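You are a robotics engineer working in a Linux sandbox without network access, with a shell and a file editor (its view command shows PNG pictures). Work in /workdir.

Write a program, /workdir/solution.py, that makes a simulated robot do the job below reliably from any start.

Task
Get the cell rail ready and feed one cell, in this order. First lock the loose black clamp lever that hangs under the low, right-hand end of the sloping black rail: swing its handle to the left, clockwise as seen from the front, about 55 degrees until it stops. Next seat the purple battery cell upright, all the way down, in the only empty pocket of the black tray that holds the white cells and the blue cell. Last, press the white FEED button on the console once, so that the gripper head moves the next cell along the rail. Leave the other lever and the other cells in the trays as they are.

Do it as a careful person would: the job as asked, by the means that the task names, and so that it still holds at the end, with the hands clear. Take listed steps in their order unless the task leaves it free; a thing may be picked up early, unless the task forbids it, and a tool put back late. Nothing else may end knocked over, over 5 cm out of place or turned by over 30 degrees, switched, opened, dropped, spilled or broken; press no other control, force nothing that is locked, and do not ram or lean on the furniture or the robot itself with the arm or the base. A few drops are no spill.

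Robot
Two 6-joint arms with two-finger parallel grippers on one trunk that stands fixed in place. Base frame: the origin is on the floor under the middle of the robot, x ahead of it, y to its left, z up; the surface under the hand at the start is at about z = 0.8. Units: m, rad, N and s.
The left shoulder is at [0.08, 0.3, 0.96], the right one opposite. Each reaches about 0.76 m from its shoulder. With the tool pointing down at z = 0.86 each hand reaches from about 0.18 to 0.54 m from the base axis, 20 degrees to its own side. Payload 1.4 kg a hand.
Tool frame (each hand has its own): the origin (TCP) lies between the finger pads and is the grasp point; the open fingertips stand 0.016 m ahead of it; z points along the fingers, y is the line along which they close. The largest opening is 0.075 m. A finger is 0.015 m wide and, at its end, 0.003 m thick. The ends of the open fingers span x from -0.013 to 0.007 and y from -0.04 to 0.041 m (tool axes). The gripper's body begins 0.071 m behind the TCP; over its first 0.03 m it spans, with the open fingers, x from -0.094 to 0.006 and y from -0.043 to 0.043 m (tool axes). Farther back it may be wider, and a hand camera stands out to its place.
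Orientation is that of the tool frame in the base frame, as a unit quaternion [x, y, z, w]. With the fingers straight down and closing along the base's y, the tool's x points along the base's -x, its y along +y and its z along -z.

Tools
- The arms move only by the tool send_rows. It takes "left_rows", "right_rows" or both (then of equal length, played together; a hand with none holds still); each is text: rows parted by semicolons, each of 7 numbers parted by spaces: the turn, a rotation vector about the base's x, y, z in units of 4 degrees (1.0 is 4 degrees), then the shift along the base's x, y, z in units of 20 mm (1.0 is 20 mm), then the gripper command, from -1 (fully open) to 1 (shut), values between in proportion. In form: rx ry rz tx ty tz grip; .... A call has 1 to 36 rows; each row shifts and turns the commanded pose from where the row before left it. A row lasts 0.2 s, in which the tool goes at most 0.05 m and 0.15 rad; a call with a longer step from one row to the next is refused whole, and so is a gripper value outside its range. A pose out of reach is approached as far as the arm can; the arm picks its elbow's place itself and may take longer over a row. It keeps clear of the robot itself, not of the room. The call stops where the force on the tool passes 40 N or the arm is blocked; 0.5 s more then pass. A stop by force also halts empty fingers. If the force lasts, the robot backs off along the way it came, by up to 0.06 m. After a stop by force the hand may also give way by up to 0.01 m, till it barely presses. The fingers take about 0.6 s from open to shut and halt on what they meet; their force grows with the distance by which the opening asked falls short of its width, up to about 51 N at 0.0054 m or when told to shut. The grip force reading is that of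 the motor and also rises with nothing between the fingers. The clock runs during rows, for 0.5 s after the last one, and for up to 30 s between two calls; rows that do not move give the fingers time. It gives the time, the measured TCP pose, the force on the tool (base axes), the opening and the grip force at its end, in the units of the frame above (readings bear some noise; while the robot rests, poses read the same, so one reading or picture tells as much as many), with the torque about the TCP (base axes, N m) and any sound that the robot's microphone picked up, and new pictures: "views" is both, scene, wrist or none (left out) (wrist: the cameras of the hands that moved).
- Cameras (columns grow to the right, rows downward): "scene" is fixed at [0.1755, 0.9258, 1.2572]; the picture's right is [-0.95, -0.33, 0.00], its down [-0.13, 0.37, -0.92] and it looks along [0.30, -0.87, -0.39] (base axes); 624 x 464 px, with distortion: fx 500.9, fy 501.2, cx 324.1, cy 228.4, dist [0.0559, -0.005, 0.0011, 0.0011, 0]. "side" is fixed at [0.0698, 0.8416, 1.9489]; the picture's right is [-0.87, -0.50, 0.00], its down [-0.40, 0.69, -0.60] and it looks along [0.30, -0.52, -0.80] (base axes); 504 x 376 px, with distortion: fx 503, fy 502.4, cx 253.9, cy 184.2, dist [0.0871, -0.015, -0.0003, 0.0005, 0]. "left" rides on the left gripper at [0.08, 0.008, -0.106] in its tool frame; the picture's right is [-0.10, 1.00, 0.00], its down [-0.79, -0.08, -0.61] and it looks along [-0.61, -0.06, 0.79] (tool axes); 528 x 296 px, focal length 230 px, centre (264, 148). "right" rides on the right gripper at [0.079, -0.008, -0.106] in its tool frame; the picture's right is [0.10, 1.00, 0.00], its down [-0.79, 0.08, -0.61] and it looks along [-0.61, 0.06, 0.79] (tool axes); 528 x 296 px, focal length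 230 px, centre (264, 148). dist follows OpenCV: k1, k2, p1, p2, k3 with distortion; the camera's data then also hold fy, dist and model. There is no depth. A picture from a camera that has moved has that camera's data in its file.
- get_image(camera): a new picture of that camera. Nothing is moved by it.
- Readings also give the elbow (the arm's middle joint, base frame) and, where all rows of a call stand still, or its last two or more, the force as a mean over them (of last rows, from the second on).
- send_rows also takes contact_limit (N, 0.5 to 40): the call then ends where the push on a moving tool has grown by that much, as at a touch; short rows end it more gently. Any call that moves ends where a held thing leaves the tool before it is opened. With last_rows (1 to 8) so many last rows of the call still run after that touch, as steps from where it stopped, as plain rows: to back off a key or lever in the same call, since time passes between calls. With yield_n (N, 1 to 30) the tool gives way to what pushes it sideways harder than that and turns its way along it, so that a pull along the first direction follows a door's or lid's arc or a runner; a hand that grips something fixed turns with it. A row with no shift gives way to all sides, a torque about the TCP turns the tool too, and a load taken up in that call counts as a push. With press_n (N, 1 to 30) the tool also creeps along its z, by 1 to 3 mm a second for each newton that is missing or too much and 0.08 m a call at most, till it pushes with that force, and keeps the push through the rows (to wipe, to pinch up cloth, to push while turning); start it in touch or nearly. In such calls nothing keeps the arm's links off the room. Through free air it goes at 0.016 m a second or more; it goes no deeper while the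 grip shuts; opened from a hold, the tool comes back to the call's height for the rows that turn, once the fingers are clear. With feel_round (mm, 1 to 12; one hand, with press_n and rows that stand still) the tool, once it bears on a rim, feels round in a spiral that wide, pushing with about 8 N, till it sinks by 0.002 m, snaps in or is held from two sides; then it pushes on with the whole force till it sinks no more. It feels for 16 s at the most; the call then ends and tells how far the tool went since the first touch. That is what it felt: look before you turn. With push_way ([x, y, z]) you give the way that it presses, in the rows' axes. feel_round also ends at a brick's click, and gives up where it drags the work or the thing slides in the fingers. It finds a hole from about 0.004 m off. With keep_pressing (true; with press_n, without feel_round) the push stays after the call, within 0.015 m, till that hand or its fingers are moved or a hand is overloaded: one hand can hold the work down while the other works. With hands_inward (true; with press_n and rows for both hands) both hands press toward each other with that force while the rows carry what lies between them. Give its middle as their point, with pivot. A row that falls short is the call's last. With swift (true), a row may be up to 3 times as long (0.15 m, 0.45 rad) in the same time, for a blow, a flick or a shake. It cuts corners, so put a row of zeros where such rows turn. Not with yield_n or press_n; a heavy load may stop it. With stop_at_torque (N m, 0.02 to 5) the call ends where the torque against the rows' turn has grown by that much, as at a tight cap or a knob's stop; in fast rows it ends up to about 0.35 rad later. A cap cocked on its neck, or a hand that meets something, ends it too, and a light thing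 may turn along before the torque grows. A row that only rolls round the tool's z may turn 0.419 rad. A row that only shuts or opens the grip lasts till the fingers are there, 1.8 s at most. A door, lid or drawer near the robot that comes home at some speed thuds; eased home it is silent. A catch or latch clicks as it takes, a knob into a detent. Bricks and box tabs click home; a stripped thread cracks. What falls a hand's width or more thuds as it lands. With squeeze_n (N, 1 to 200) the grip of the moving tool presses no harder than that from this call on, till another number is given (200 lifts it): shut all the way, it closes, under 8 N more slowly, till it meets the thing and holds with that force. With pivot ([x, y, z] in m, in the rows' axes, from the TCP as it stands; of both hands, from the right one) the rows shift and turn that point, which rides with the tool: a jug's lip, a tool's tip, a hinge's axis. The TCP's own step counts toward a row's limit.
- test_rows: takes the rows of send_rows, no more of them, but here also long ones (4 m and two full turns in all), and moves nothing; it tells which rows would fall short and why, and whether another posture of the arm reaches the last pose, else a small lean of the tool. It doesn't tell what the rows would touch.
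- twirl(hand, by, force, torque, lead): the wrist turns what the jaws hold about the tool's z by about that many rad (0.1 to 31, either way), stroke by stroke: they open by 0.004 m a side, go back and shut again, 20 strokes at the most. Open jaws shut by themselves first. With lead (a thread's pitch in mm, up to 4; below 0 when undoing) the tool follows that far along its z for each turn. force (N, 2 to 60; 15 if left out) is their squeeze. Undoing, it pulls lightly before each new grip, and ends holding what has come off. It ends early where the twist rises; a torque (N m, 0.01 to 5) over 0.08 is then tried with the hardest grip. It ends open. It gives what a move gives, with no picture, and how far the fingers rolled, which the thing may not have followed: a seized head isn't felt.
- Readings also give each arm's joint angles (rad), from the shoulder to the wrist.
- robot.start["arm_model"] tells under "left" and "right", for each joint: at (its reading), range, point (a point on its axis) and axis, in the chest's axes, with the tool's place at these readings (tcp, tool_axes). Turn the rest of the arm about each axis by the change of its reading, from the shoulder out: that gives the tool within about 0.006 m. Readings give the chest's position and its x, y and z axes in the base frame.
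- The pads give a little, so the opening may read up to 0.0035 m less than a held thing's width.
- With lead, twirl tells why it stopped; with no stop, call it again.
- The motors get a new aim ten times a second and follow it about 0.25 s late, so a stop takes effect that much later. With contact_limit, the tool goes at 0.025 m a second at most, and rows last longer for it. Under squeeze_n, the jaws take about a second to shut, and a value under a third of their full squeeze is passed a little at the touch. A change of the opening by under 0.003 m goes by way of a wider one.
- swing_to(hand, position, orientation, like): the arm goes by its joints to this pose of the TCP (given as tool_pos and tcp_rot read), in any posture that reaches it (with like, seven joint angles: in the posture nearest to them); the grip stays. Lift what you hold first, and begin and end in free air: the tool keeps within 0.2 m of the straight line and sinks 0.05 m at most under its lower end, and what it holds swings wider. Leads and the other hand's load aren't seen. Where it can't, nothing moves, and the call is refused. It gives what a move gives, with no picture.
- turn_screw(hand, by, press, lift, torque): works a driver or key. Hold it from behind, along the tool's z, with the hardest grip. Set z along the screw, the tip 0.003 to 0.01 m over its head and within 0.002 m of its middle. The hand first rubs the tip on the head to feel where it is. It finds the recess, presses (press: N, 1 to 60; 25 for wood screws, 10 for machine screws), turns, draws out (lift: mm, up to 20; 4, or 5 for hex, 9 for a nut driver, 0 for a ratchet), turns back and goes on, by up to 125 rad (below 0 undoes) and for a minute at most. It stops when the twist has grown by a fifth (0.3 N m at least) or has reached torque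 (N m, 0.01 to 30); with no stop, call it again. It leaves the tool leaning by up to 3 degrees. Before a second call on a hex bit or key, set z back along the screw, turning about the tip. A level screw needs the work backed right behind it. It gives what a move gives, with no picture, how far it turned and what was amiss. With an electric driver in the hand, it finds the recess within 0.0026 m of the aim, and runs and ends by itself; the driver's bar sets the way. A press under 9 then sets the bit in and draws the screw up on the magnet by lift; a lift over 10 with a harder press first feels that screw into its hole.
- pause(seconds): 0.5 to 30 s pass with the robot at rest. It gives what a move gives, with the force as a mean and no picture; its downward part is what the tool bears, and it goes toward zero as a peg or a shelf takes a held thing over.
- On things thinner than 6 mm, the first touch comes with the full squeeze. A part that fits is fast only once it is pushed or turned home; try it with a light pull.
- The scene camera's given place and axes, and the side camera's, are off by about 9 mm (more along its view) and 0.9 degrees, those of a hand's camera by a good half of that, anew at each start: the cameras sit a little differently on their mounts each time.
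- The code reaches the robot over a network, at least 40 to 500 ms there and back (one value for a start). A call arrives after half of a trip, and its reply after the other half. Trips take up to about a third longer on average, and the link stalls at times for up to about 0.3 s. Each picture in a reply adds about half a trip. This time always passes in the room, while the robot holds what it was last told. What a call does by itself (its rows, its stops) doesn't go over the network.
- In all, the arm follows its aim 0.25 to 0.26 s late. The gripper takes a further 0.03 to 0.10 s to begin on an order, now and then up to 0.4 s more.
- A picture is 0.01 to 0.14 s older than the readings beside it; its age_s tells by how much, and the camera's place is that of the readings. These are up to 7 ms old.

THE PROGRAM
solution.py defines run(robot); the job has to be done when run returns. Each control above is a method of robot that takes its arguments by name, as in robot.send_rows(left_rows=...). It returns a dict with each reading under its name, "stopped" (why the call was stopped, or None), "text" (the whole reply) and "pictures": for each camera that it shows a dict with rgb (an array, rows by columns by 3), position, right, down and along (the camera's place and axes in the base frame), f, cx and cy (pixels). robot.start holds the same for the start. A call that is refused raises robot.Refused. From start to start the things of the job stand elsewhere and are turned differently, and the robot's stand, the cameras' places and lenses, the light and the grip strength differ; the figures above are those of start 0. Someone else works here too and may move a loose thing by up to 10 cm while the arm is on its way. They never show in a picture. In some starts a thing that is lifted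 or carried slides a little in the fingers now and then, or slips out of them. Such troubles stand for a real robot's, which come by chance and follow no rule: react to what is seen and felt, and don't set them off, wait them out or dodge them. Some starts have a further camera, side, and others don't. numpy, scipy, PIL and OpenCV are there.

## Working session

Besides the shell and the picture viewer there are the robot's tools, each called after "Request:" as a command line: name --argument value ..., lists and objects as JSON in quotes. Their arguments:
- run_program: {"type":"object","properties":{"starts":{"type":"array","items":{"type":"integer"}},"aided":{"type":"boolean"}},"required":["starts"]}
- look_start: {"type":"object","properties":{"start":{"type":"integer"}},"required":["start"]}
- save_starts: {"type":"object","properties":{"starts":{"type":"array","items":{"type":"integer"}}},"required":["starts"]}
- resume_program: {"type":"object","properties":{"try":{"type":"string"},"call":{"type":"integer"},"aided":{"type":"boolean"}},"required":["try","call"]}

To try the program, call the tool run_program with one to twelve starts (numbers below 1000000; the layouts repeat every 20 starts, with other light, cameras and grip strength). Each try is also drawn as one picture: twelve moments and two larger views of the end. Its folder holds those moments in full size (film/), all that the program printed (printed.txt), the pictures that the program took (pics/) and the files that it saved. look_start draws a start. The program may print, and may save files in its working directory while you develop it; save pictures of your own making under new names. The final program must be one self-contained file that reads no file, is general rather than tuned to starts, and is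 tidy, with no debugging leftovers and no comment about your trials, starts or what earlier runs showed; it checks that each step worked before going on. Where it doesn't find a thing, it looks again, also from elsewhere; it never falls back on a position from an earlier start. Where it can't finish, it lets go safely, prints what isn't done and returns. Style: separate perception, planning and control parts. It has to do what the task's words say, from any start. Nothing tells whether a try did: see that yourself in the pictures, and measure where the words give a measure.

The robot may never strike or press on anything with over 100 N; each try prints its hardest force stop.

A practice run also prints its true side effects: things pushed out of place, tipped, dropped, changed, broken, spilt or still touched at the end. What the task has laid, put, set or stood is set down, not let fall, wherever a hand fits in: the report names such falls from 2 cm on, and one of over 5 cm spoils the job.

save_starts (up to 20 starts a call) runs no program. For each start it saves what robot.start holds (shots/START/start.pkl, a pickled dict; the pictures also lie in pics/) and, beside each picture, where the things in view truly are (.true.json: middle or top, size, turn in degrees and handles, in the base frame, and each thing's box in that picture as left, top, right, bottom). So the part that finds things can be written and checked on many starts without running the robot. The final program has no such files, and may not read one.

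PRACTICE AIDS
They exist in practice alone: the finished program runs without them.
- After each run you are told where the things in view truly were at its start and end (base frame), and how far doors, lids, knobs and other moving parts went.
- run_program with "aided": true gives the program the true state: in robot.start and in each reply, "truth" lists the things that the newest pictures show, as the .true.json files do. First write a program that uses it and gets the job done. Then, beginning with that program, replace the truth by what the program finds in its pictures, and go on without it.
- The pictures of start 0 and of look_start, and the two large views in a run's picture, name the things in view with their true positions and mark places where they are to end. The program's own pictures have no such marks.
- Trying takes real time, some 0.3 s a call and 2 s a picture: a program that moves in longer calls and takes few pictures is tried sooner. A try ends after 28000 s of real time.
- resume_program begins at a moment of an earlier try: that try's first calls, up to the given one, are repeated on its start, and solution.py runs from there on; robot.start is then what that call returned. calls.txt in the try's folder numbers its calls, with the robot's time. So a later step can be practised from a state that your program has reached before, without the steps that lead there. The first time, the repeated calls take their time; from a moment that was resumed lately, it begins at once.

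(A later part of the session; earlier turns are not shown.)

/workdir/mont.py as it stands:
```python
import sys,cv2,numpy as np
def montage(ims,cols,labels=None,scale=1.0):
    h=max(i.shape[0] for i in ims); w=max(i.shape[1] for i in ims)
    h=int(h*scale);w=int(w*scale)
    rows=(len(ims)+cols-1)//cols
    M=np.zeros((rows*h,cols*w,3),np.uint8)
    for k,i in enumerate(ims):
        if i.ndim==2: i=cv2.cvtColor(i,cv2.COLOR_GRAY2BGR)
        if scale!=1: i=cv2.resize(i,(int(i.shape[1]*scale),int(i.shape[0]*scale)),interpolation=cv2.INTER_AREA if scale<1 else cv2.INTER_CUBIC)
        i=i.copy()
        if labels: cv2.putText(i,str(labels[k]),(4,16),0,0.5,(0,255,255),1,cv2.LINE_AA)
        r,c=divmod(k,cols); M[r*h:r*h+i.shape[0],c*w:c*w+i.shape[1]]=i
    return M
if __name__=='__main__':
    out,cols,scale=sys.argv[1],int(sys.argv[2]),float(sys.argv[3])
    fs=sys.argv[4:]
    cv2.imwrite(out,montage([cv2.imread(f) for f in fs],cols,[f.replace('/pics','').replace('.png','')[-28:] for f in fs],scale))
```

```bash
cd /workdir && cat src/d_things.py
```

```text
def lever_angle(photo):
    """The handle's angle, or None if it does not stand out."""
    angles = np.arange(LEVER_LOOSE - 12, LEVER_LOCKED + 12, 0.5)
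    outlines = carry(inv(photo.pose), np.array([lever_outline(angle) for angle in angles]))
    scores = np.sqrt(np.prod([photo.match(side) for side in np.hsplit(outlines, 2)], 0))
    photo.dbg=(angles,scores)
    return angles[scores.argmax()] if scores.max() > 1.5 else None


def fit_tray(photo, tray, spread):
    """The tray near a guess, and the fit that found it."""
    outline = tray.outline(photo.eye)
    outline = outline[in_sight(tray.solids() + CONSOLE, photo.eye, outline[:, 0])]
    outline, to_camera = carry(inv(flat(*tray.place)), outline), inv(photo.pose)
    fit = fit_outline(photo, photo.brightening,
                      lambda step: carry(to_camera @ flat(*(tray.place + step)), outline),
                      np.diag([spread, spread, 12 * spread]) ** 2, reaches=(5, 3, 2, 2))
    return replace(tray, place=tray.place + fit.values), fit


def cap_marks(photo, cells):
    """How clearly each cell's cap shows as a dark ring in a bright rim; NaN where it is hidden."""
    def ring(radius):
        points = np.array([cell.ring(CELL_LENGTH, radius, 20) for cell in cells])
        return photo.project(carry(inv(photo.pose), points))

    rim, dark = ring(0.0093), ring(0.0062)
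    bright = sample(photo.light, rim)
    marks = np.percentile((bright - sample(photo.light, dark)) / (bright + 40), 40, axis=1)
    return np.where(photo.shows(rim).mean(1) > 0.8, marks, np.nan)


def find_tray(photo):
    """The black tray around the blue cell, if it and its only empty pocket can be made out."""
    red, green, blue = photo.red, photo.green, photo.blue
    top, guesses = TRAY_FLOOR + CELL_LENGTH, []
    for blob in photo.blobs((blue > 1.4 * red) & (green > 1.2 * red) & (blue > green), 15):
        spots = np.array([photo.spot(pixel, top) for pixel in cv2.convexHull(blob)[:, 0]])
        far = spots[norm(spots - photo.eye, axis=1).argmax()]
        cell = far - CELL_RADIUS * unit((far - photo.eye) * [1, 1, 0])
        if norm(cell) < 0.5 and cell[0] < 0.27 and distance_to(CONSOLE, cell - 0.04 * Z) > 0.005:
            guesses += [Tray(np.r_[(cell - rotation(Z * yaw) @ pocket)[:2], yaw])
                        for yaw in np.radians(np.arange(-90, 90, 5)) for pocket in POCKETS]
    if not guesses:
        return None
    outlines = np.array([tray.outline(photo.eye) for tray in guesses])
    shifts = np.array(list(product(*[np.arange(-0.016, 0.017, 0.004)] * 2, [0])))
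    scores = np.array([photo.match(carry(inv(photo.pose), outlines + shift))
                       for shift in shifts])
    best = [Tray(guesses[i].place + shifts[scores[:, i].argmax()])
            for i in np.argsort(-scores.max(0))[:6]]
    tray, fit = max((fit_tray(photo, tray, 0.008) for tray in best), key=lambda f: f[1].hits)
    marks = cap_marks(photo, [Cell(pocket + TRAY_FLOOR * Z, Z) for pocket in tray.pockets])
    photo.dbg=(tray,fit,marks)
    if fit.hits < 45 or fit.share < 0.55:
        return None
    empty = np.flatnonzero(marks < 0.3 * np.nanmedian(marks))
    return fit_tray(photo, replace(tray, empty=empty[0]), 0.003)[0] if len(empty) == 1 else None


def fit_cell(photo, cell, freedom, solids, reaches=(6, 4, 3, 3)):
    """The purple cell near a guess; the rows of `freedom` are its likely shifts and turns."""
    keep = in_sight(solids, photo.eye, cell.outline(photo.eye)[:, 0])
    to_camera = inv(photo.pose)
    fit = fit_outline(photo, photo.purpling,
                      lambda v: carry(to_camera, cell.varied(v @ freedom).outline(photo.eye)[keep]),
                      np.eye(len(freedom)), reaches=reaches, noise=0.8)
    return cell.varied(fit.values @ freedom), fit


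def purple_blobs(photo):
    red, green, blue = photo.red, photo.green, photo.blue
    mask = (red > 1.13 * green) & (blue > 1.1 * green) & (red < 1.35 * blue) & (blue < 1.25 * red)
    return photo.blobs(mask & (red > 50), 50)


def overlap(photo, cell, blob):
    """The share that a cell's silhouette and a patch of the photo have in common."""
    outline = photo.project(carry(inv(photo.pose), cell.outline(photo.eye)[:, 0]))
    first, second = (photo.hull(pixels) & (photo.covered == 0) for pixels in (outline, blob))
    return (first & second).sum() / max((first | second).sum(), 1)


def find_cell(photo, solids):
    """The loose purple cell. If it lies, it is still open which end is its cap."""
    on_table = np.diag([0.02, 0.02, 0.001, 0, 0, 0.3])[[0, 1, 2, 5]]
    for blob in purple_blobs(photo)[:2]:
        spots = np.array([photo.spot(pixel, CELL_RADIUS) for pixel in blob[::1 + len(blob) // 200]])
        way = np.linalg.svd(spots - spots.mean(0), full_matrices=False)[2][0]
        guesses = [Cell(photo.spot(blob.mean(0), CELL_LENGTH / 2) * [1, 1, 0], Z),
                   Cell(spots.mean(0) - way * CELL_LENGTH / 2, way)]
        fits = [fit_cell(photo, guess, on_table, solids, (14, 10, 7, 5, 3, 3)) for guess in guesses]
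        photo.dbg=[(int(f.hits),int(f.shown),round(float(overlap(photo,c,blob)),2)) for c,f in fits]
        cell, fit = max(fits, key=lambda f: overlap(photo, f[0], blob))
        if (overlap(photo, cell, blob) > 0.72 and fit.hits >= 18 and abs(fit.values[2]) < 7
                and norm(cell.middle - photo.eye) < 0.55):
            return cell
    return None


def follow_tray(photo, tray):
    """The tray where it was last seen, else wherever it shows; None if it does not."""
    near, fit = fit_tray(photo, tray, 0.002)
    return near if fit.hits >= 20 and fit.share > 0.5 else find_tray(photo)


def follow_hold(photo, tool, hold, solids):
    """The held cell in tool axes: by the least change that explains the photo, if any does."""
    cell, side = hold.carried(tool), tool[:3, 1]
    across, arm = np.cross(side, cell.axis), cell.middle - tool[:3, 3]
    moves = np.array([np.r_[way, 0, 0, 0] for way in (cell.axis, across, side)]
                     + [np.r_[np.cross(way, arm), way] for way in (side, across)])
    fits = [fit_cell(photo, cell, moves * np.array(spread)[:, None], solids, reaches)
            for spread, reaches in (((5e-4, 5e-4, 5e-4, 0.006, 0.01), (3, 3)),
                                    ((0.01, 5e-4, 5e-4, 0.006, 0.01), (20, 12, 6, 3, 3)),
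                                    ((0.01, 0.004, 7e-4, 0.15, 0.02), (24, 16, 9, 5, 3, 3)))]
    photo.dbg=fits
    most = max(fit.hits for _, fit in fits)
    for seen, fit in fits:
        if fit.hits >= max(most - 3, 20) and fit.share > 0.6 and norm(fit.values) < 5:
            return seen.carried(inv(tool))
    return hold


def seated_cell(photo, tray):
    """The purple cell as it stands in the tray's empty pocket, at whatever depth; else None."""
    freedom = np.diag([0.001, 0.001, 0.008, 0.02, 0.02, 0])[:5]
    cell, fit = fit_cell(photo, Cell(tray.seat, Z), freedom, tray.solids() + CONSOLE)
    photo.dbg=fit
    return cell if fit.hits >= 14 and fit.share > 0.6 else None


def display_text(photo):
    """How brightly the console's display is lit along its length; NaN where it is hidden."""
    grid = np.array([[(x, y, 0.0534) for x in np.linspace(0.046, 0.062, 9)]
                     for y in np.arange(-0.16, 0.004, 0.001)])
    pixels = photo.project(carry(inv(photo.pose), grid))
    lit = np.where(photo.shows(pixels), sample(photo.green, pixels), np.nan).mean(1)
    return np.convolve(lit, np.ones(5) / 5, "valid")


def text_changed(before, after):
    both = np.isfinite(before + after)
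    return both.sum() > 40 and np.corrcoef(before[both], after[both])[0, 1] < 0.75
```

```bash
cd /workdir && cat src/e_planning.py src/f_control.py
```

```text
# ======================================================================================
# Planning
# ======================================================================================

WIDEST, GRASP_OPENING, RELEASE_OPENING, LEVER_OPENING = 0.075, 0.06, 0.03, 0.036
LIFT = 0.04 * Z     # from where the hand works to where its routes begin and end

# The way to the lever leads over the console and past the pusher; it ends with a view of it.
LEVER_WAY = [tool_pose((-0.08, -0.15, 0.23), 0, 30), tool_pose((0.08, -0.17, 0.20), 0, 50)]
LEVER_VIEWS = [tool_pose((0.17, -0.175, 0.19), 0, 68), tool_pose((0.14, -0.16, 0.21), -6, 58),
               tool_pose((0.20, -0.185, 0.19), 0, 74)]
LEVER_GATE = tool_pose((0.243, -0.195, 0.175), 0, 68)   # the camera is past the console here

# Places to search, the likeliest first, and free places in front of the console.
TRAY_PLACES = [(x, y, 0.04) for y in (0.13, 0.25, 0.0) for x in (-0.05, 0.08, -0.15)]
CELL_PLACES = [(x, y, 0.01) for x in (-0.21, -0.1, -0.29, 0.02, 0.15)
               for y in (-0.08, 0.1, -0.26, 0.28, -0.44)]
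SPARE_PLACES = np.array(list(product((-0.22, -0.18, -0.14, -0.11), (-0.2, -0.15, -0.1, -0.05), [0])))


def lever_grip(angle, back=0.0):
    """The tool pose that holds the handle, or stands some way back from it."""
    level = tool_pose((0, 0, 0), pitch=86)[:3, :3]
    return frame(lever_point(angle, 0.047) - back * X, rotation(X * np.radians(angle)) @ level)


def grip_angle(tool):
    """The angle of the handle that a tool pose holds."""
    return bearing(tool[1:3, 1])


def planned_hold(lean, depth, ahead):
    """A cell in tool axes that is upright at a tool pitch of `lean`, held `depth` below its cap."""
    axis = tool_pose((0, 0, 0), pitch=lean)[2, :3]
    return Cell(np.array([-0.002, 0, ahead]) - (CELL_LENGTH - depth) * axis, axis)


def holding_pose(hold, cell, yaw):
    """The tool pose, heading along a yaw, that has a held cell where `cell` is."""
    return cell.frame(rotation(Z * np.radians(yaw)) @ Y) @ inv(hold.frame(Y))


def heading(tool):
    return bearing(np.cross(tool[:3, 1], Z))


def raised(pose, height):
    return shifted(pose, max(height - pose[2, 3], 0) * Z)


class Planner:
    """Finds poses and routes that one arm reaches and that keep clear of the known things."""

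    def __init__(self, tracker, tray):
        self.tracker, self.tray = tracker, tray
        self.shoulder = carry(tracker.stand, tracker.linkage.points[0])
        robot = [post(*self.shoulder[:2], 0.066, 0.195), post(*tracker.stand[:2, 3], 0.11, 0.8)]
        self.solids = MACHINE + robot + (tray.solids() if tray else [])

    def outward(self, place):
        return bearing(place - self.shoulder)

    def reaches(self, pose):
        """Whether the arm gets there with play left in its joints and a bend in its elbow."""
        linkage = self.tracker.linkage
        angles, reached = self.tracker.angles_for(pose, linkage.home)
        slack = np.minimum(angles - linkage.low, linkage.high - angles).min()
        return reached and slack > 0.05 and angles[2] > 0.55 and abs(angles[4] - np.pi / 2) < 1.15

    def allows(self, poses, body, margin, floor=0.001):
        """Whether poses are in reach, with room round the hand and a margin round `body`."""
        points = np.array([carry(pose, np.vstack([body, HAND_BULK])) for pose in poses])
        if points[..., 2].min() < floor:
            return False
        room = distance_to(self.solids, points)
        return room.min() > margin and room[:, len(body):].min() > 0.013 and all(map(self.reaches, poses))

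    def route(self, start, end, hold=None):
        """Waypoints up, across and down; a held cell is carried as low as is safe."""
        if hold:
            body, floor = np.vstack([finger_body(2 * CELL_RADIUS), hold.body()]), 0.012
        else:
            body, floor = finger_body(WIDEST), CELL_LENGTH + 0.015
        yaw = self.outward((start + end)[:3, 3] / 2)
        between = tool_pose(self.shoulder * [1, 1, 0] + rotation(Z * np.radians(yaw)) @ X * 0.28, yaw, 20)
        for detour, height, tilt in product(([], [between]), np.arange(0.04, 0.23, 0.015), (0, 0.14)):
            legs = [raised(pose, height) @ frame(axes=rotation(-tilt * Y))
                    for pose in (start, *detour, end)]
            if self.allows(legs[:1] + path_through(legs, 0.015, 0.15), body, 0.013, floor):
                return legs + [end]
        return None

    def view(self, place, yaw, slant, distance):
        """A tool pose whose camera sees a place along a yaw, at a slant from straight down."""
        options = []
        for back, aside, pitch in product(range(3), range(-100, 101, 20), range(-20, 56, 5)):
            sight = tool_pose((0, 0, 0), yaw, slant + 8 * back)[:3, 2] * distance * (1 + 0.15 * back)
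            pose = tool_pose((0, 0, 0), self.outward(place) + aside, pitch)
            camera = pose @ self.tracker.mount
            right, down, ahead = sight @ camera[:3, :3]
            if abs(right) < 0.9 * ahead and -0.5 * ahead < down < -0.2 * ahead:
                cost = np.hypot(right / ahead / 2, down / ahead + 0.35) + abs(aside) / 200 + back / 4
                options.append((cost, shifted(pose, place - sight - camera[:3, 3])))
        poses = (pose for _, pose in sorted(options, key=lambda option: option[0])[:60])
        return next((p for p in poses if self.allows([p], finger_body(WIDEST), 0.02, 0.04)), None)

    def put_yaw(self, hold, foot):
        """The best heading at which a held cell can be stood at a place, and let go."""
        goal, outward, body = Cell(foot, Z), self.outward(foot), finger_body(RELEASE_OPENING)
        options = []
        for aside in range(-92, 93, 4):
            pose = holding_pose(hold, goal, outward + aside)
            room = distance_to(self.solids, carry(pose, HAND_BULK)).min()
            eye = (pose @ self.tracker.mount)[:3, 3] + TRAY_TOP * Z
            shown = in_sight(self.solids, eye, goal.ring(TRAY_TOP, CELL_RADIUS, 8)).mean()
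            options.append((abs(aside) - 60 * shown - 2500 * min(room, 0.02), aside, pose))
        for _, aside, pose in sorted(options):
            if self.allows([pose, shifted(pose, LIFT)], body, 0.003, 0.006):
                return outward + aside
        return None

    def put(self, hold, feet):
        """The first of some places at which a held cell can be stood, and the heading for it."""
        choices = ((foot, self.put_yaw(hold, foot)) for foot in feet)
        return next(((foot, yaw) for foot, yaw in choices if yaw is not None), None)

    def spare_places(self, near):
        free = SPARE_PLACES[distance_to(self.solids, SPARE_PLACES + 0.01 * Z) > 0.06]
        return sorted(free, key=lambda foot: norm(foot - near) - 2 * min(foot[0], -0.14))

    def grasp(self, cell):
        """A hold and a heading to take the cell: to its seat if that works, else to stand it anew."""
        outward = self.outward(cell.middle)
        if cell.stands:
            holds = [planned_hold(lean, depth, 0) for depth in (0.017, 0.012, 0.008)
                     for lean in (20, 25, 15, 30, 35, 10, 40, 44, 48, 52, 0)]
            yaws = [outward + aside for aside in (0, 20, -20, 40, -40, 65, -65, 90, -90)]
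        else:
            holds = [planned_hold(lean, 0.018, 0.006) for lean in (45, 50, 55, 60, 65, -45, -50, 70)]
            yaws = [bearing(cell.axis)]
        body = finger_body(GRASP_OPENING)
        goals = [[self.tray.seat]] * int(cell.stands) + [self.spare_places(cell.middle)[:4]]
        for feet, hold in product(goals, holds):
            for yaw in yaws:
                yaw += 180 * (hold.axis[0] > 0.5)
                pose = holding_pose(hold, cell, yaw)
                if self.allows([pose, shifted(pose, LIFT)], body, 0.005):
                    if self.put(hold, feet):
                        return hold, yaw
                    break
        return None

    def button_pose(self):
        """The tool pose whose shut fingertips touch the middle of FEED."""
        for pitch, aside in product((25, 32, 18, 40), (0, -15, 15, -30, 30)):
            pose = tool_pose(BUTTON_TOP * Z, self.outward(np.zeros(3)) + aside, pitch)
            pose = pose @ frame(-FINGER[0] * [1, 0, 1])
            body = finger_body(0)
            if self.allows([pose, shifted(pose, LIFT)], body[body[:, 2] < -0.01], 0.015):
                return pose
        raise Trouble("the FEED button cannot be reached")
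# ======================================================================================
# Control
# ======================================================================================

ROW_TIME, MOST_ROWS = 0.2, 36
BRISK, STEADY, SLOW = 0.13, 0.06, 0.025     # speeds
NO_PUSH = np.zeros(6)


class Hand:
    """Moves one soft arm to true poses: in the base frame until the bench is found, then in that.

    Each joint is sent beyond its goal by what friction, sag and a wanted push take away.
    """

    STIFFNESS = np.array([80, 80, 80, 10, 10, 10])
    FRICTION = np.array([0.0025, 0.0115, 0.009, 0.0055, 0.004, 0.004])

    def __init__(self, robot, side):
        self.robot, self.side = robot, side
        self.linkage = Linkage(robot.start, side)
        self.tracker = Tracker(self.linkage, robot.start)
        self.sag, self.drag, self.play, self.push = np.zeros((4, 6))
        self.opening, self.photo = WIDEST, None
        self._take(robot.start)
        self.aim = self.first_pose = self.pose

    def _take(self, reply):
        read, angles = self.linkage.read(reply)
        self.reply, self.width = reply, reply[self.side + "_width"]
        self.angles = self.linkage.inverse(read, angles)[0]
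        meant = self.angles - self.play
        self.pose = self.tracker.true_pose(self.linkage.forward(meant)[0], meant)

    def _send(self, aims, look, **options):
        for first in range(0, len(aims), MOST_ROWS):
            rows, last = [], self.aim
            for aim in aims[first:first + MOST_ROWS]:
                step, last = gap(last, aim), aim
                row = np.r_[np.degrees(step[3:]) / 4, step[:3] / 0.02, 1 - 2 * self.opening / WIDEST]
                rows.append(" ".join(f"{value:.5f}" for value in row))
            views = "wrist" if look and first + MOST_ROWS >= len(aims) else "none"
            self._take(self.robot.send_rows(**{self.side + "_rows": ";".join(rows)}, views=views,
                                            **options))
            self.aim, self.photo = last, None
            stop = self.reply["stopped"] or next((k for k in self.reply if "out of reach" in k), None)
            if stop:
                self.aim, self.push = self.linkage.read(self.reply)[0], NO_PUSH
                raise Setback(f"a move ended early: {stop}")
        if look and self.tracker.found:
            self._develop()

    def _develop(self):
        self.photo = self.tracker.develop(self.reply)
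        self.tracker.update(self.reply, self.photo)
        self.pose = self.photo.pose @ inv(self.tracker.mount)
        self.play = self.angles - self.tracker.angles_for(self.pose, self.angles)[0]

    def _aims(self, path, pushes):
        aims, angles, drag = [], self.angles, self.drag
        for pose, push in zip(path, pushes):
            goal, reached = self.tracker.angles_for(pose, angles)
            if not reached:
                raise Setback(f"the {self.side} arm cannot reach where it has to go")
            drag = np.clip(drag + (goal + self.play - angles) / 0.0006, -1, 1)
            angles = goal + self.play
            strain = self.tracker.torques(angles, push) / self.STIFFNESS
            aims.append(self.linkage.forward(angles + self.sag + drag * self.FRICTION + strain)[0])
        self.drag, self.push = drag, pushes[-1]
        return path_through([self.aim] + aims + aims[-1:], 0.045, 0.14)

    def move(self, *poses, speed=BRISK, opening=None, look=False):
        """Go through poses in free air, and learn from the outcome how far the joints sag."""
        self.press(*poses, speed=speed, opening=opening, look=look)
        lag = self.linkage.inverse(self.aim, self.angles)[0] - self.angles
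        surprise = (lag - self.drag * self.FRICTION - self.sag) * (abs(self.drag) == 1)
        self.sag = np.clip(self.sag + 0.5 * surprise, -0.03, 0.03)

    def press(self, *poses, push=NO_PUSH, speed=SLOW, opening=None, look=False):
        """Go through poses in touch with something, building up a force and a torque."""
        self.opening = self.opening if opening is None else opening
        path = path_through([self.pose, *poses], speed * ROW_TIME, min(5 * speed * ROW_TIME, 0.11))
        last_step = gap(path[-1], ([self.pose] + path)[-2])
        path[-1:] = [nudged(path[-1], last_step * share) for share in (0.4, 0.12, 0)]
        self._send(self._aims(path, np.linspace(self.push, push, len(path) + 1)[1:]), look)

    def grip(self, opening, look=False):
        self.opening = opening
        self._send([self.aim] * 3, look)

    def look(self):
        """A photo from where the hand is."""
        if self.photo is None:
            self._send([self.aim], True)
        return self.photo

    def find_bench(self, table):
        """Look for the console in the last picture."""
        if self.tracker.search(self.reply, table):
            self._develop()
        return self.tracker.found
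```

```bash
cd /workdir && cat src/g_job.py; cat exp/log.py exp/lib.py ed.py
```

```text
# ======================================================================================
# The job
# ======================================================================================

def downward(force):
    return np.r_[-force * Z, 0, 0, 0]


def clockwise(torque):
    return np.r_[0, 0, 0, torque * X]


class Job:
    def __init__(self, robot):
        self.hands = [Hand(robot, side) for side in ("right", "left")]
        self.hand = self.hands[0]
        self.table = self.hand.pose[2, 3] - 0.085
        self.tray = None
        self.hold = None        # the cell in tool axes, while it is in the hand

    @property
    def planner(self):
        return Planner(self.hand.tracker, self.tray)

    # Getting about

    def sight_console(self, hand, yaw):
        """Raise a hand and look for the console along a yaw from its shoulder."""
        way = rotation(Z * np.radians(yaw)) @ X
        place = hand.linkage.points[0] * [1, 1, 0] + 0.3 * way + (self.table + 0.21) * Z
        hand.move(raised(hand.pose, self.table + 0.125), tool_pose(place, yaw, 25), look=True)
        return hand.find_bench(self.table)

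    def find_bench(self, hands):
        for yaw, hand in product((0, 20, -20, 40, -40), hands):
            if self.sight_console(hand, yaw):
                self.hand = hand
                return
        raise Trouble("the console was not found")

    def choose_hand(self, place):
        """Go on with the hand whose shoulder is clearly nearer to a place."""
        def distance(hand):
            shoulder = carry(self.hand.tracker.stand, hand.linkage.points[0])
            return norm(shoulder - place) + 0.08 * (hand is not self.hand)

        if not self.hand.tracker.found:
            self.find_bench(self.hands)
        hand = min(self.hands, key=distance)
        if hand is not self.hand:
            self.withdraw()
            self.hand = hand
            if not hand.tracker.found:
                self.find_bench([hand])

    def travel(self, pose, opening=None):
        route = self.planner.route(self.hand.pose, pose, self.hold)
        if route is None:
            raise Setback("there is no free way for the hand")
        self.hand.move(*route, opening=opening, look=True)

    def look_at(self, place, slant, distance, yaw=None, opening=None):
        """A photo of a place, or None if the camera cannot get there."""
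        place, planner = np.array(place), self.planner
        pose = planner.view(place, planner.outward(place) if yaw is None else yaw, slant, distance)
        if pose is None or planner.route(self.hand.pose, pose, self.hold) is None:
            return None
        self.travel(pose, opening)
        return self.hand.photo

    def withdraw(self):
        hand = self.hand
        if hand.tracker.found:
            place = carry(hand.tracker.stand, hand.first_pose[:3, 3] + [-0.07, 0, 0.1])
            self.travel(tool_pose(place, self.planner.outward(place), 15))

    # The lever

    def lock_lever(self):
        self.choose_hand(LEVER_WAY[0][:3, 3])
        self.travel(LEVER_WAY[0], LEVER_OPENING)
        self.hand.move(LEVER_WAY[1], look=True)
        try:
            angle = self.see_lever()
            for _ in range(3):
                stopped = self.swing_lever(angle)
                angle = self.see_lever()
                if stopped and angle > LEVER_LOCKED - 5:
                    return
            raise Trouble("the lever did not reach its stop")
        finally:
            self.hand.move(*LEVER_WAY[::-1])

    def see_lever(self):
        for view in LEVER_VIEWS:
            self.hand.move(view, look=True)
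            angle = lever_angle(self.hand.photo)
            if self.hand.photo.anchored and angle is not None:
                return angle
        raise Trouble("the lever was not found")

    def swing_lever(self, angle):
        """Grip the handle, turn it and let go; tells whether its stop was felt."""
        hand = self.hand
        hand.move(LEVER_GATE, lever_grip(angle, 0.035), look=True)
        try:
            hand.move(lever_grip(angle), speed=STEADY)
            hand.grip(0)
            return 0.008 < hand.width < 0.019 and self.turn_to_stop()
        finally:
            hand.press(hand.pose)
            hand.grip(LEVER_OPENING)
            hand.move(shifted(hand.pose, -0.035 * X), LEVER_GATE, speed=STEADY)

    def turn_to_stop(self):
        hand = self.hand
        sweep = np.linspace(grip_angle(hand.pose), LEVER_LOCKED, 10)[1:]
        hand.press(*map(lever_grip, sweep), push=clockwise(0.3), speed=STEADY)
        for torque in (0.45, 0.5, 0.55, 0.7, 0.85, 1.0):
            before = grip_angle(hand.pose)
            hand.press(lever_grip(before + 1), push=clockwise(torque))
            if grip_angle(hand.pose) < before + 0.4 and before > LEVER_LOCKED - 3:
                return True
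        return False

    # The cell

    def seat_cell(self):
        self.survey_tray()
        last_seen = None
        for _ in range(10):
            try:
                cell = self.locate_cell(last_seen)
                last_seen = cell.middle
                self.choose_hand((cell.middle + self.tray.seat) / 2)
                self.pick_up(cell)
                last_seen = self.deliver() if cell.stands else self.set_down()
                if self.is_seated(last_seen):
                    return
            except Setback as setback:
                print(f"Starting again with the cell: {setback}.")
                if self.hold:
                    last_seen = self.set_down()
        raise Trouble("the purple cell could not be seated")

    def survey_tray(self):
        for (slant, aside), place in product(((35, 15), (45, -10)), TRAY_PLACES):
            yaw = self.planner.outward(np.array(place)) + aside
            photo = self.look_at(place, slant, 0.3, yaw, opening=0)
            tray = photo and find_tray(photo)
            if tray:
                self.tray = tray
                return
        raise Trouble("the black tray with one empty pocket was not found")

    def locate_cell(self, last_seen):
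        places = CELL_PLACES if last_seen is None else [last_seen, *CELL_PLACES]
        for slant, place in product((20, 42), places):
            photo = self.look_at(place, slant, 0.32, opening=WIDEST)
            cell = photo and find_cell(photo, self.planner.solids)
            if cell:
                return cell if cell.stands else self.find_cap(cell)
        raise Trouble("the purple cell was not found")

    def find_cap(self, cell):
        """The lying cell with its axis toward the end that shows a cap."""
        marks = []
        for end in (cell, cell.flipped()):
            photo = self.look_at(end.at(CELL_LENGTH), 40, 0.2, bearing(-end.axis))
            seen = photo and find_cell(photo, self.planner.solids)
            if seen:
                cell = seen if seen.axis @ cell.axis > 0 else seen.flipped()
                seen = seen if seen.axis @ end.axis > 0 else seen.flipped()
            marks.append(cap_marks(photo, [seen])[0] if seen else 0.15)
        say('marks',np.array(marks)*100)
        return cell if marks[0] > marks[1] else cell.flipped()

    def pick_up(self, cell):
        hand, plan = self.hand, self.planner.grasp(cell)
        if plan is None:
            raise Setback("the hand cannot get at it")
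        hold, yaw = plan
        say('grasp',cell.middle*1e3,'lean',np.degrees(np.arctan2(-hold.axis[0],-hold.axis[2])),'yaw',yaw,norm(hold.foot))
        self.travel(shifted(holding_pose(hold, cell, yaw), LIFT), GRASP_OPENING)
        for _ in range(4):
            seen = find_cell(hand.photo, self.planner.solids)
            say('seen',seen and seen.middle*1e3,getattr(hand.photo,'dbg',[]))
            if not seen or seen.stands != cell.stands or norm(seen.middle - cell.middle) > 0.015:
                raise Setback("it is not where it was")
            cell = seen if seen.axis @ cell.axis > 0 else seen.flipped()
            grasp = holding_pose(hold, cell, yaw)
            if norm(gap(hand.pose, grasp)[:3]) < 0.002:
                break
            hand.move(raised(grasp, hand.pose[2, 3] - 0.005), grasp, speed=STEADY, look=True)
        hand.grip(0, look=True)
        hold = cell.carried(inv(hand.pose))
        self.hold = Cell(hold.foot * [1, 0, 1], unit(hold.axis * [1, 0, 1]))
        self.held_cell()
        hand.move(shifted(hand.pose, 0.02 * Z), speed=STEADY, look=True)
        self.held_cell()

    def held_cell(self):
        """Where the held cell is now, by the fingers' opening and a photo."""
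        hand = self.hand
        photo = hand.look()
        if abs(hand.width - 2 * CELL_RADIUS) > 0.006:
            self.hold = None
            raise Setback("it is not in the fingers")
        self.hold = follow_hold(photo, hand.pose, self.hold, self.planner.solids)
        cell = self.hold.carried(hand.pose)
        say('hold',self.hold.foot*1e3,np.degrees(np.arctan2(-self.hold.axis[0],-self.hold.axis[2])).round(1),[(int(f.hits),int(f.shown),round(float(norm(f.values)),1)) for _,f in photo.dbg],'foot',cell.foot*1e3,check(cell))
        return cell

    def deliver(self):
        """Put the held cell into its pocket, or stand it on the table for a better grip."""
        yaw = self.planner.put_yaw(self.hold, self.tray.seat)
        if yaw is None:
            return self.set_down()
        self.travel(holding_pose(self.hold, Cell(self.tray.seat + LIFT, Z), yaw))
        for offset in ((0, 0), (0, 0), (2, 0), (-2, 0), (0, 2), (0, -2), (4, 0), (-4, 0)):
            yaw = self.hover(yaw, np.r_[offset, 0] / 1000)
            if self.enter_pocket():
                self.lower_and_release(self.tray.seat, RELEASE_OPENING)
                return self.tray.seat
        raise Setback("it does not go into the pocket")

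    def hover(self, yaw, offset):
        """Bring the held cell upright just over the pocket, watching both."""
        hand = self.hand
        for _ in range(6):
            cell = self.held_cell()
            hand.photo.cover(carry(inv(hand.photo.pose), cell.outline(hand.photo.eye)[:, 0]))
            tray = follow_tray(hand.photo, self.tray)
            if tray is None:
                raise Setback("the tray is not where it was")
            self.tray = tray
            goal = Cell(tray.seat * [1, 1, 0] + offset + (TRAY_TOP + 0.006) * Z, Z)
            miss = goal.foot - cell.foot
            say('tray',tray.seat*1e3,'miss',miss*1e3)
            if norm(miss[:2]) < 0.001 and abs(miss[2]) < 0.005 and cell.axis[2] > 0.999:
                break
            pose = holding_pose(self.hold, goal, yaw)
            hand.move(raised(hand.pose, pose[2, 3]), pose, speed=SLOW, look=True)
        return yaw

    def enter_pocket(self):
        hand = self.hand
        above = hand.pose
        height = self.hold.carried(above).foot[2]
        hand.press(shifted(above, (TRAY_TOP - 0.011 - height) * Z), look=True)
        if self.held_cell().foot[2] < TRAY_TOP - 0.005:
            return True
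        hand.move(above, speed=SLOW, look=True)
        return False

    def lower_and_release(self, foot, opening):
        hand = self.hand
        height = self.hold.carried(hand.pose).foot[2]
        hand.press(shifted(hand.pose, (foot[2] - height) * Z), push=downward(2), look=True)
        self.held_cell()
        hand.press(hand.pose)
        hand.grip(opening)
        self.hold = None
        hand.move(shifted(hand.pose, LIFT), speed=STEADY)

    def set_down(self):
        """Stand the held cell on a free part of the table."""
        planner = self.planner
        plan = planner.put(self.hold, planner.spare_places(self.hand.pose[:3, 3]))
        if plan is None:
            raise Trouble("there is no place to stand the cell")
        foot, yaw = plan
        self.travel(holding_pose(self.hold, Cell(foot + 0.025 * Z, Z), yaw))
        self.held_cell()
        self.hand.move(holding_pose(self.hold, Cell(foot + 0.008 * Z, Z), yaw), speed=STEADY)
        self.lower_and_release(foot, GRASP_OPENING)
        return foot

    def is_seated(self, last_seen):
        if norm(last_seen - self.tray.seat) > 0.01:
            return False
        for slant, aside in ((45, 25), (40, 45), (45, 0)):
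            photo = self.look_at(self.tray.seat + 0.04 * Z, slant, 0.22,
                                 self.planner.outward(self.tray.seat) + aside, opening=0)
            self.tray = photo and follow_tray(photo, self.tray) or self.tray
            cell = photo and seated_cell(photo, self.tray)
            say('seated',cell and (cell.foot*1e3,cell.axis*57),photo and (photo.dbg.hits,photo.dbg.shown))
            if cell and cell.foot[2] < TRAY_FLOOR + 0.004:
                return True
        return False

    # The button

    def press_feed(self):
        self.choose_hand(np.zeros(3))
        hand, touch = self.hand, self.planner.button_pose()
        self.travel(shifted(touch, LIFT), opening=0)
        for force in (3, 6, 10):
            for _ in range(4):
                hand.move(shifted(touch, 0.009 * Z), speed=STEADY, look=True)
                if norm(gap(hand.pose, touch)[:2]) < 0.002:
                    break
            before = display_text(hand.photo)
            hand.press(shifted(touch, -0.002 * Z), push=downward(force), look=True)
            clicked = "click" in hand.reply.get("heard", "")
            feeding = text_changed(before, display_text(hand.photo))
            say('feed',clicked,feeding)
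            hand.move(shifted(touch, LIFT), speed=STEADY)
            if clicked or feeding:
                return
        raise Trouble("the FEED button did not respond")

    def finish(self):
        """Put down what is still held, and take the hand out of the way."""
        if self.hold:
            self.set_down()
        self.withdraw()


def run(robot):
    job = Job(robot)
    steps = [("lock the clamp lever", job.lock_lever), ("seat the purple cell", job.seat_cell),
             ("press FEED", job.press_feed)]
    try:
        while steps:
            steps[0][1]()
            print(f"Done: {steps.pop(0)[0]}.")
    except (Trouble, robot.Refused) as trouble:
        print(f"Not done: {', '.join(name for name, _ in steps)} ({trouble}).")
    try:
        job.finish()
    except (Trouble, robot.Refused) as trouble:
        print(f"The hand could not be cleared away ({trouble}).")
import pickle,sys,traceback
np.set_printoptions(precision=1,suppress=True,linewidth=200)
LOG=[];OUT=[];TRUTH={}
def say(*a): OUT.append(' '.join(str(x) for x in a))
def _truth(r):
    t=r.get('truth',[]);TRUTH.update({x['name']:x for x in (t if isinstance(t,list) else t['things'])})
_send0=Hand._send
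def _send(s,aims,look,**o):
    try: _send0(s,aims,look,**o)
    finally:
        r=s.reply;_truth(r);f=sys._getframe(1);names=[]
        while f and f.f_code.co_name!='run': names.append(f.f_code.co_name);f=f.f_back
        g=getattr(s,'goal',s.pose);e=gap(g,s.pose)
        lag=s.linkage.inverse(s.aim,s.angles)[0]-s.angles-s.drag*s.FRICTION-s.sag
        say(len(LOG),'<'.join(n for n in names[:4] if n not in('press',)),r['time_s'],'at',s.pose[:3,3]*1e3,'err',e[:3]*1e3,np.degrees(e[3:]),'lag',(lag*1e3).round().astype(int),'w',round(s.width*1e3,1),r['stopped'] or '',r.get('sound') or '')
        LOG.append(dict(r,hand=s.side,pose=s.pose,cam=None if s.photo is None else s.photo.pose,mount=s.tracker.mount,goal=g,covered=None if s.photo is None else np.packbits(s.photo.covered),who=names,lag=lag+s.drag*s.FRICTION+s.sag,drag=s.drag,q=s.angles))
Hand._send=_send
_aims0=Hand._aims
def _aims(s,path,pushes): s.goal=path[-1];return _aims0(s,path,pushes)
Hand._aims=_aims
_run0=run
def run(robot):
    LOG[:]=[dict(robot.start)];OUT[:]=[];_truth(robot.start)
    try: _run0(robot)
    except Exception: print(traceback.format_exc()[-900:])
    finally: open('out.txt','w').write('\n'.join(OUT)+'\n');pickle.dump(LOG,open('log.pkl','wb'))
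def check(c):
    if 'purple returned cell' not in TRUTH: return ''
    t=TRUTH['purple returned cell'];O=np.r_[TRUTH['white feed button']['centre'][:2],.8]
    return f"true-err {(c.middle+O-t['centre'])*1e3} tilt {t.get('tilt')} vs {np.degrees(np.arccos(min(1,c.axis[2]))):.1f}"
from sol import *
import pickle,time,sys,glob
sys.path.insert(0,'/workdir')
from mont import montage
np.set_printoptions(precision=1,suppress=True,linewidth=200)
def things(r):
    t=r.get('truth',[]);return {x['name']:x for x in (t if isinstance(t,list) else t['things'])}
def load(run):
    L=pickle.load(open(f'/workdir/runs/{run}/log.pkl','rb'));P={};T={}
    for i,r in enumerate(L):
        T={**T,**things(r)}
        if r.get('cam') is None: continue
        h=r['hand'];p=Photo(r['pictures'][h]);p.pose=r['cam'];p.covered=np.unpackbits(r['covered']).reshape(296,528).copy();p.rgb=r['pictures'][h]['rgb'];p.T=T;p.now=things(r);p.r=r;p.tool=r['pose'];p.who=r['who']
        if T: p.O=np.r_[T['white feed button']['centre'][:2],.8]
        if "black infeed tray pocket eight" in T: p.tray=Tray(np.r_[(T["black infeed tray pocket eight"]["top"]-p.O-POCKETS[4])[:2],0],4)
        P[i]=p
    return P
def draw(p,outs,s=4,box=None,img=None,pad=15):
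    rgb=p.rgb if img is None else np.repeat(np.clip(img,0,255)[...,None],3,2)
    im=cv2.resize((255*(rgb[...,::-1]/255.)**.8).astype(np.uint8),None,fx=s,fy=s,interpolation=cv2.INTER_CUBIC);A=[]
    for o,col in zip(outs,((0,0,255),(0,255,0),(255,255,0))):
        px,n=p.trace(carry(inv(p.pose),o));A.append(px)
        for a,b in zip(px,n):
            f=lambda q:tuple(int(round(16*((v+.5)*s-.5))) for v in np.clip(q,-999,999))
            cv2.circle(im,f(a),18,col,-1,cv2.LINE_AA,4)
    if box is None: A=np.vstack(A);box=np.r_[A.min(0)-pad,A.max(0)+pad].clip(0,[527,295,528,296]).astype(int)
    return im[box[1]*s:box[3]*s,box[0]*s:box[2]*s]
def save(ims,cols,lab=None): cv2.imwrite('/workdir/v/a.png',montage(ims,cols,lab))
def sub(p,*pairs):
    p='/workdir/'+p;s=open(p).read()
    for a,b in zip(pairs[::2],pairs[1::2]):
        assert s.count(a)==1,(p,a,s.count(a))
        s=s.replace(a,b)
    open(p,'w').write(s)
def cut(p,a,b,new):
    p='/workdir/'+p;s=open(p).read();assert s.count(a)==1,(a,s.count(a));i=s.index(a);j=s.index(b,i) if b else len(s)
    open(p,'w').write(s[:i]+new+s[j:])
```

View /workdir/start0/pics/000_side.png

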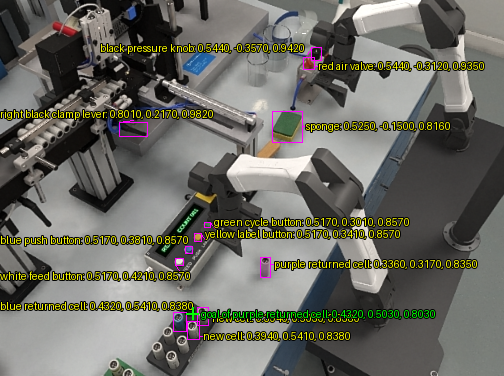

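```bash
cd /workdir && cat exp/t6.py exp/show.py; ls runs | tail -12; cd exp; time python3 t6.py
```

```text
from lib import *
# offline planning check over layouts
FY={**{k:.421 for k in(0,10,18)},**{k:-.079 for k in(1,2,4,11,13,14,17,19)},**{k:-.179 for k in(3,5,6,7,8,12,15,16)},9:-.229}
D={0:(.432,.336,.317),1:(.473,.287,-.221),2:(.592,.427,-.203),3:(.499,.294,-.104),4:(.484,.27,-.057),5:(.62,.373,-.306),6:(.413,.283,-.15),7:(.595,.349,-.24),8:(.512,.315,-.229),9:(.428,.291,-.367),10:(.441,.274,.31),11:(.49,.308,-.067),12:(.411,.275,-.277),13:(.629,.417,-.066),14:(.593,.413,-.127),15:(.638,.437,-.303),16:(.618,.353,-.154),17:(.457,.242,-.237),18:(.6,.394,.281),19:(.483,.292,-.149)}
def setup(k):
    S=pickle.load(open(f'/workdir/shots/{k}/start.pkl','rb'));h='left' if FY[k]>0 else 'right'
    t=Tracker(Linkage(S,h),S);O=np.array([.517,FY[k],.8]);t.base=frame(-O);t.found=True
    tray=Tray(np.array([D[k][0]-.517-.019,.139,0]),4);return Planner(t,tray),np.r_[D[k][1:],.8]-O
lean=lambda h:round(np.degrees(np.arctan2(-h.axis[0],-h.axis[2])))
if __name__=='__main__':
  for k in range(20):
    P,c=setup(k);a=rotation(Z*.436)@X
    cell=Cell(c,Z) if k!=12 else Cell(c+.0105*Z-.035*a,a)
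    t0=time.time();g=P.grasp(cell)
    if not g: print(k,'none');continue
    hold,yaw=g;py=P.put_yaw(hold,P.tray.seat);s=''
    if py is not None:
        r=P.route(shifted(holding_pose(hold,cell,yaw),.02*Z),holding_pose(hold,Cell(P.tray.seat+.045*Z,Z),py),hold)
        s=f'put {py:.0f} out {P.outward(P.tray.seat):.0f} route {r and [round(hold.carried(p).foot[2]*1e3) for p in r]}'
    else: s=str(P.put(hold,P.spare_places(c)))
    v=[P.view(np.array(p),P.outward(np.array(p))+15,35,.26) is not None for p in TRAY_PLACES];w=[P.view(np.array(p),P.outward(np.array(p)),20,.28) is not None for p in CELL_PLACES]
    z=[P.view(P.tray.seat+.04*Z,P.outward(P.tray.seat)+a_,s_,.22) is not None for s_,a_ in ((45, 25), (40, 45), (45, 0))]
    P.button_pose();f=lambda v:''.join(str(int(x)) for x in v)
    print(k,'lean',lean(hold),'depth %.0f'%(70-1e3*norm(hold.foot-[-.002,0,0])),'yaw %.0f'%yaw,s,f(v),f(w),f(z),'%.1fs'%(time.time()-t0))
import sys,pickle,cv2,numpy as np
sys.path.insert(0,'/workdir')
from mont import montage
run=sys.argv[1]; cols=int(sys.argv[2]); sc=float(sys.argv[3]); idx=[int(a) for a in sys.argv[4:]]
L=pickle.load(open(f'/workdir/runs/{run}/log.pkl','rb'))
ims=[];lab=[]
for i in (idx or range(len(L))):
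    for k,p in L[i].get('pictures',{}).items():
        if k in('left','right'):
            ims.append((255*(p['rgb'][...,::-1]/255.)**.75).astype(np.uint8));lab.append(f'{i} {k}')
cv2.imwrite('/workdir/v/a.png',montage(ims,cols,lab,sc))
005_start3
005_start9
006_start32
007_start1
008_start1
009_start12
009_start33
009_start4
010_start17
011_start12
011_start33
011_start4
0 lean 20 depth 17 yaw 4 put 33 out 29 route [20, 48, 48] 111111111 1111111111111111110000000 111 2.6s
1 lean 20 depth 17 yaw 19 put 36 out 36 route [93, 93, 48] 111101111 1111111101111111110100000 111 3.5s
2 lean 40 depth 17 yaw 15 put 22 out 30 route [79, 79, 48] 111101111 1111111101111111110100000 111 4.2s
3 lean 20 depth 17 yaw 40 put 25 out 25 route [93, 93, 48] 111111111 1111111111111111110000000 111 2.5s
4 lean 20 depth 17 yaw 49 put 36 out 36 route [93, 93, 48] 111101111 1111111101111111110100000 111 3.5s
5 lean 35 depth 17 yaw -1 put 24 out 20 route [94, 94, 48] 111111111 1111111111111111110000000 111 3.2s
6 lean 20 depth 17 yaw 34 put 30 out 30 route [93, 93, 48] 111111111 1111111111111111110000000 111 2.6s
7 lean 30 depth 17 yaw 12 put 25 out 21 route [94, 94, 48] 111111111 1111111111111111110000000 111 3.1s
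8 lean 20 depth 17 yaw 16 put 24 out 24 route [93, 93, 48] 111111111 1111111111111111110000000 111 2.8s
9 lean 20 depth 17 yaw -16 put 23 out 23 route [21, 49, 48] 111111111 1111111111111111110000000 111 2.8s
10 lean 20 depth 17 yaw 43 put 28 out 28 route [93, 93, 48] 111111111 1111111111111111110000000 111 2.9s
11 lean 20 depth 17 yaw 43 put 35 out 35 route [93, 93, 48] 111101111 1111111101111111110100000 111 3.6s
12 lean 55 depth 14 yaw 25 put 70 out 30 route None 111111111 1111111111111111110000000 111 2.9s
13 lean 48 depth 12 yaw 33 put 4 out 28 route [89, 89, 48] 111101111 1111111101111111110100000 111 5.0s
14 lean 40 depth 17 yaw 26 put 22 out 30 route [94, 94, 48] 111101111 1111111101111111010100000 111 4.6s
15 lean 40 depth 17 yaw -0 put 11 out 19 route [94, 94, 48] 111111111 1111111111111111110000000 111 3.2s
16 lean 35 depth 17 yaw 26 put 28 out 20 route [94, 94, 48] 111111111 1111111111111111110000000 111 3.2s
17 lean 20 depth 17 yaw 59 put 37 out 37 route [93, 93, 48] 111101111 1111111101111111110100000 111 3.7s
18 lean 30 depth 17 yaw -3 put 33 out 21 route [94, 94, 48] 111111111 1111111111111111110000000 111 3.3s
19 lean 20 depth 17 yaw 33 put 36 out 36 route [93, 93, 48] 111101111 1111111101111111110100000 111 3.7s
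real	1m8.555s
user	1m8.459s
sys	0m0.169s
```

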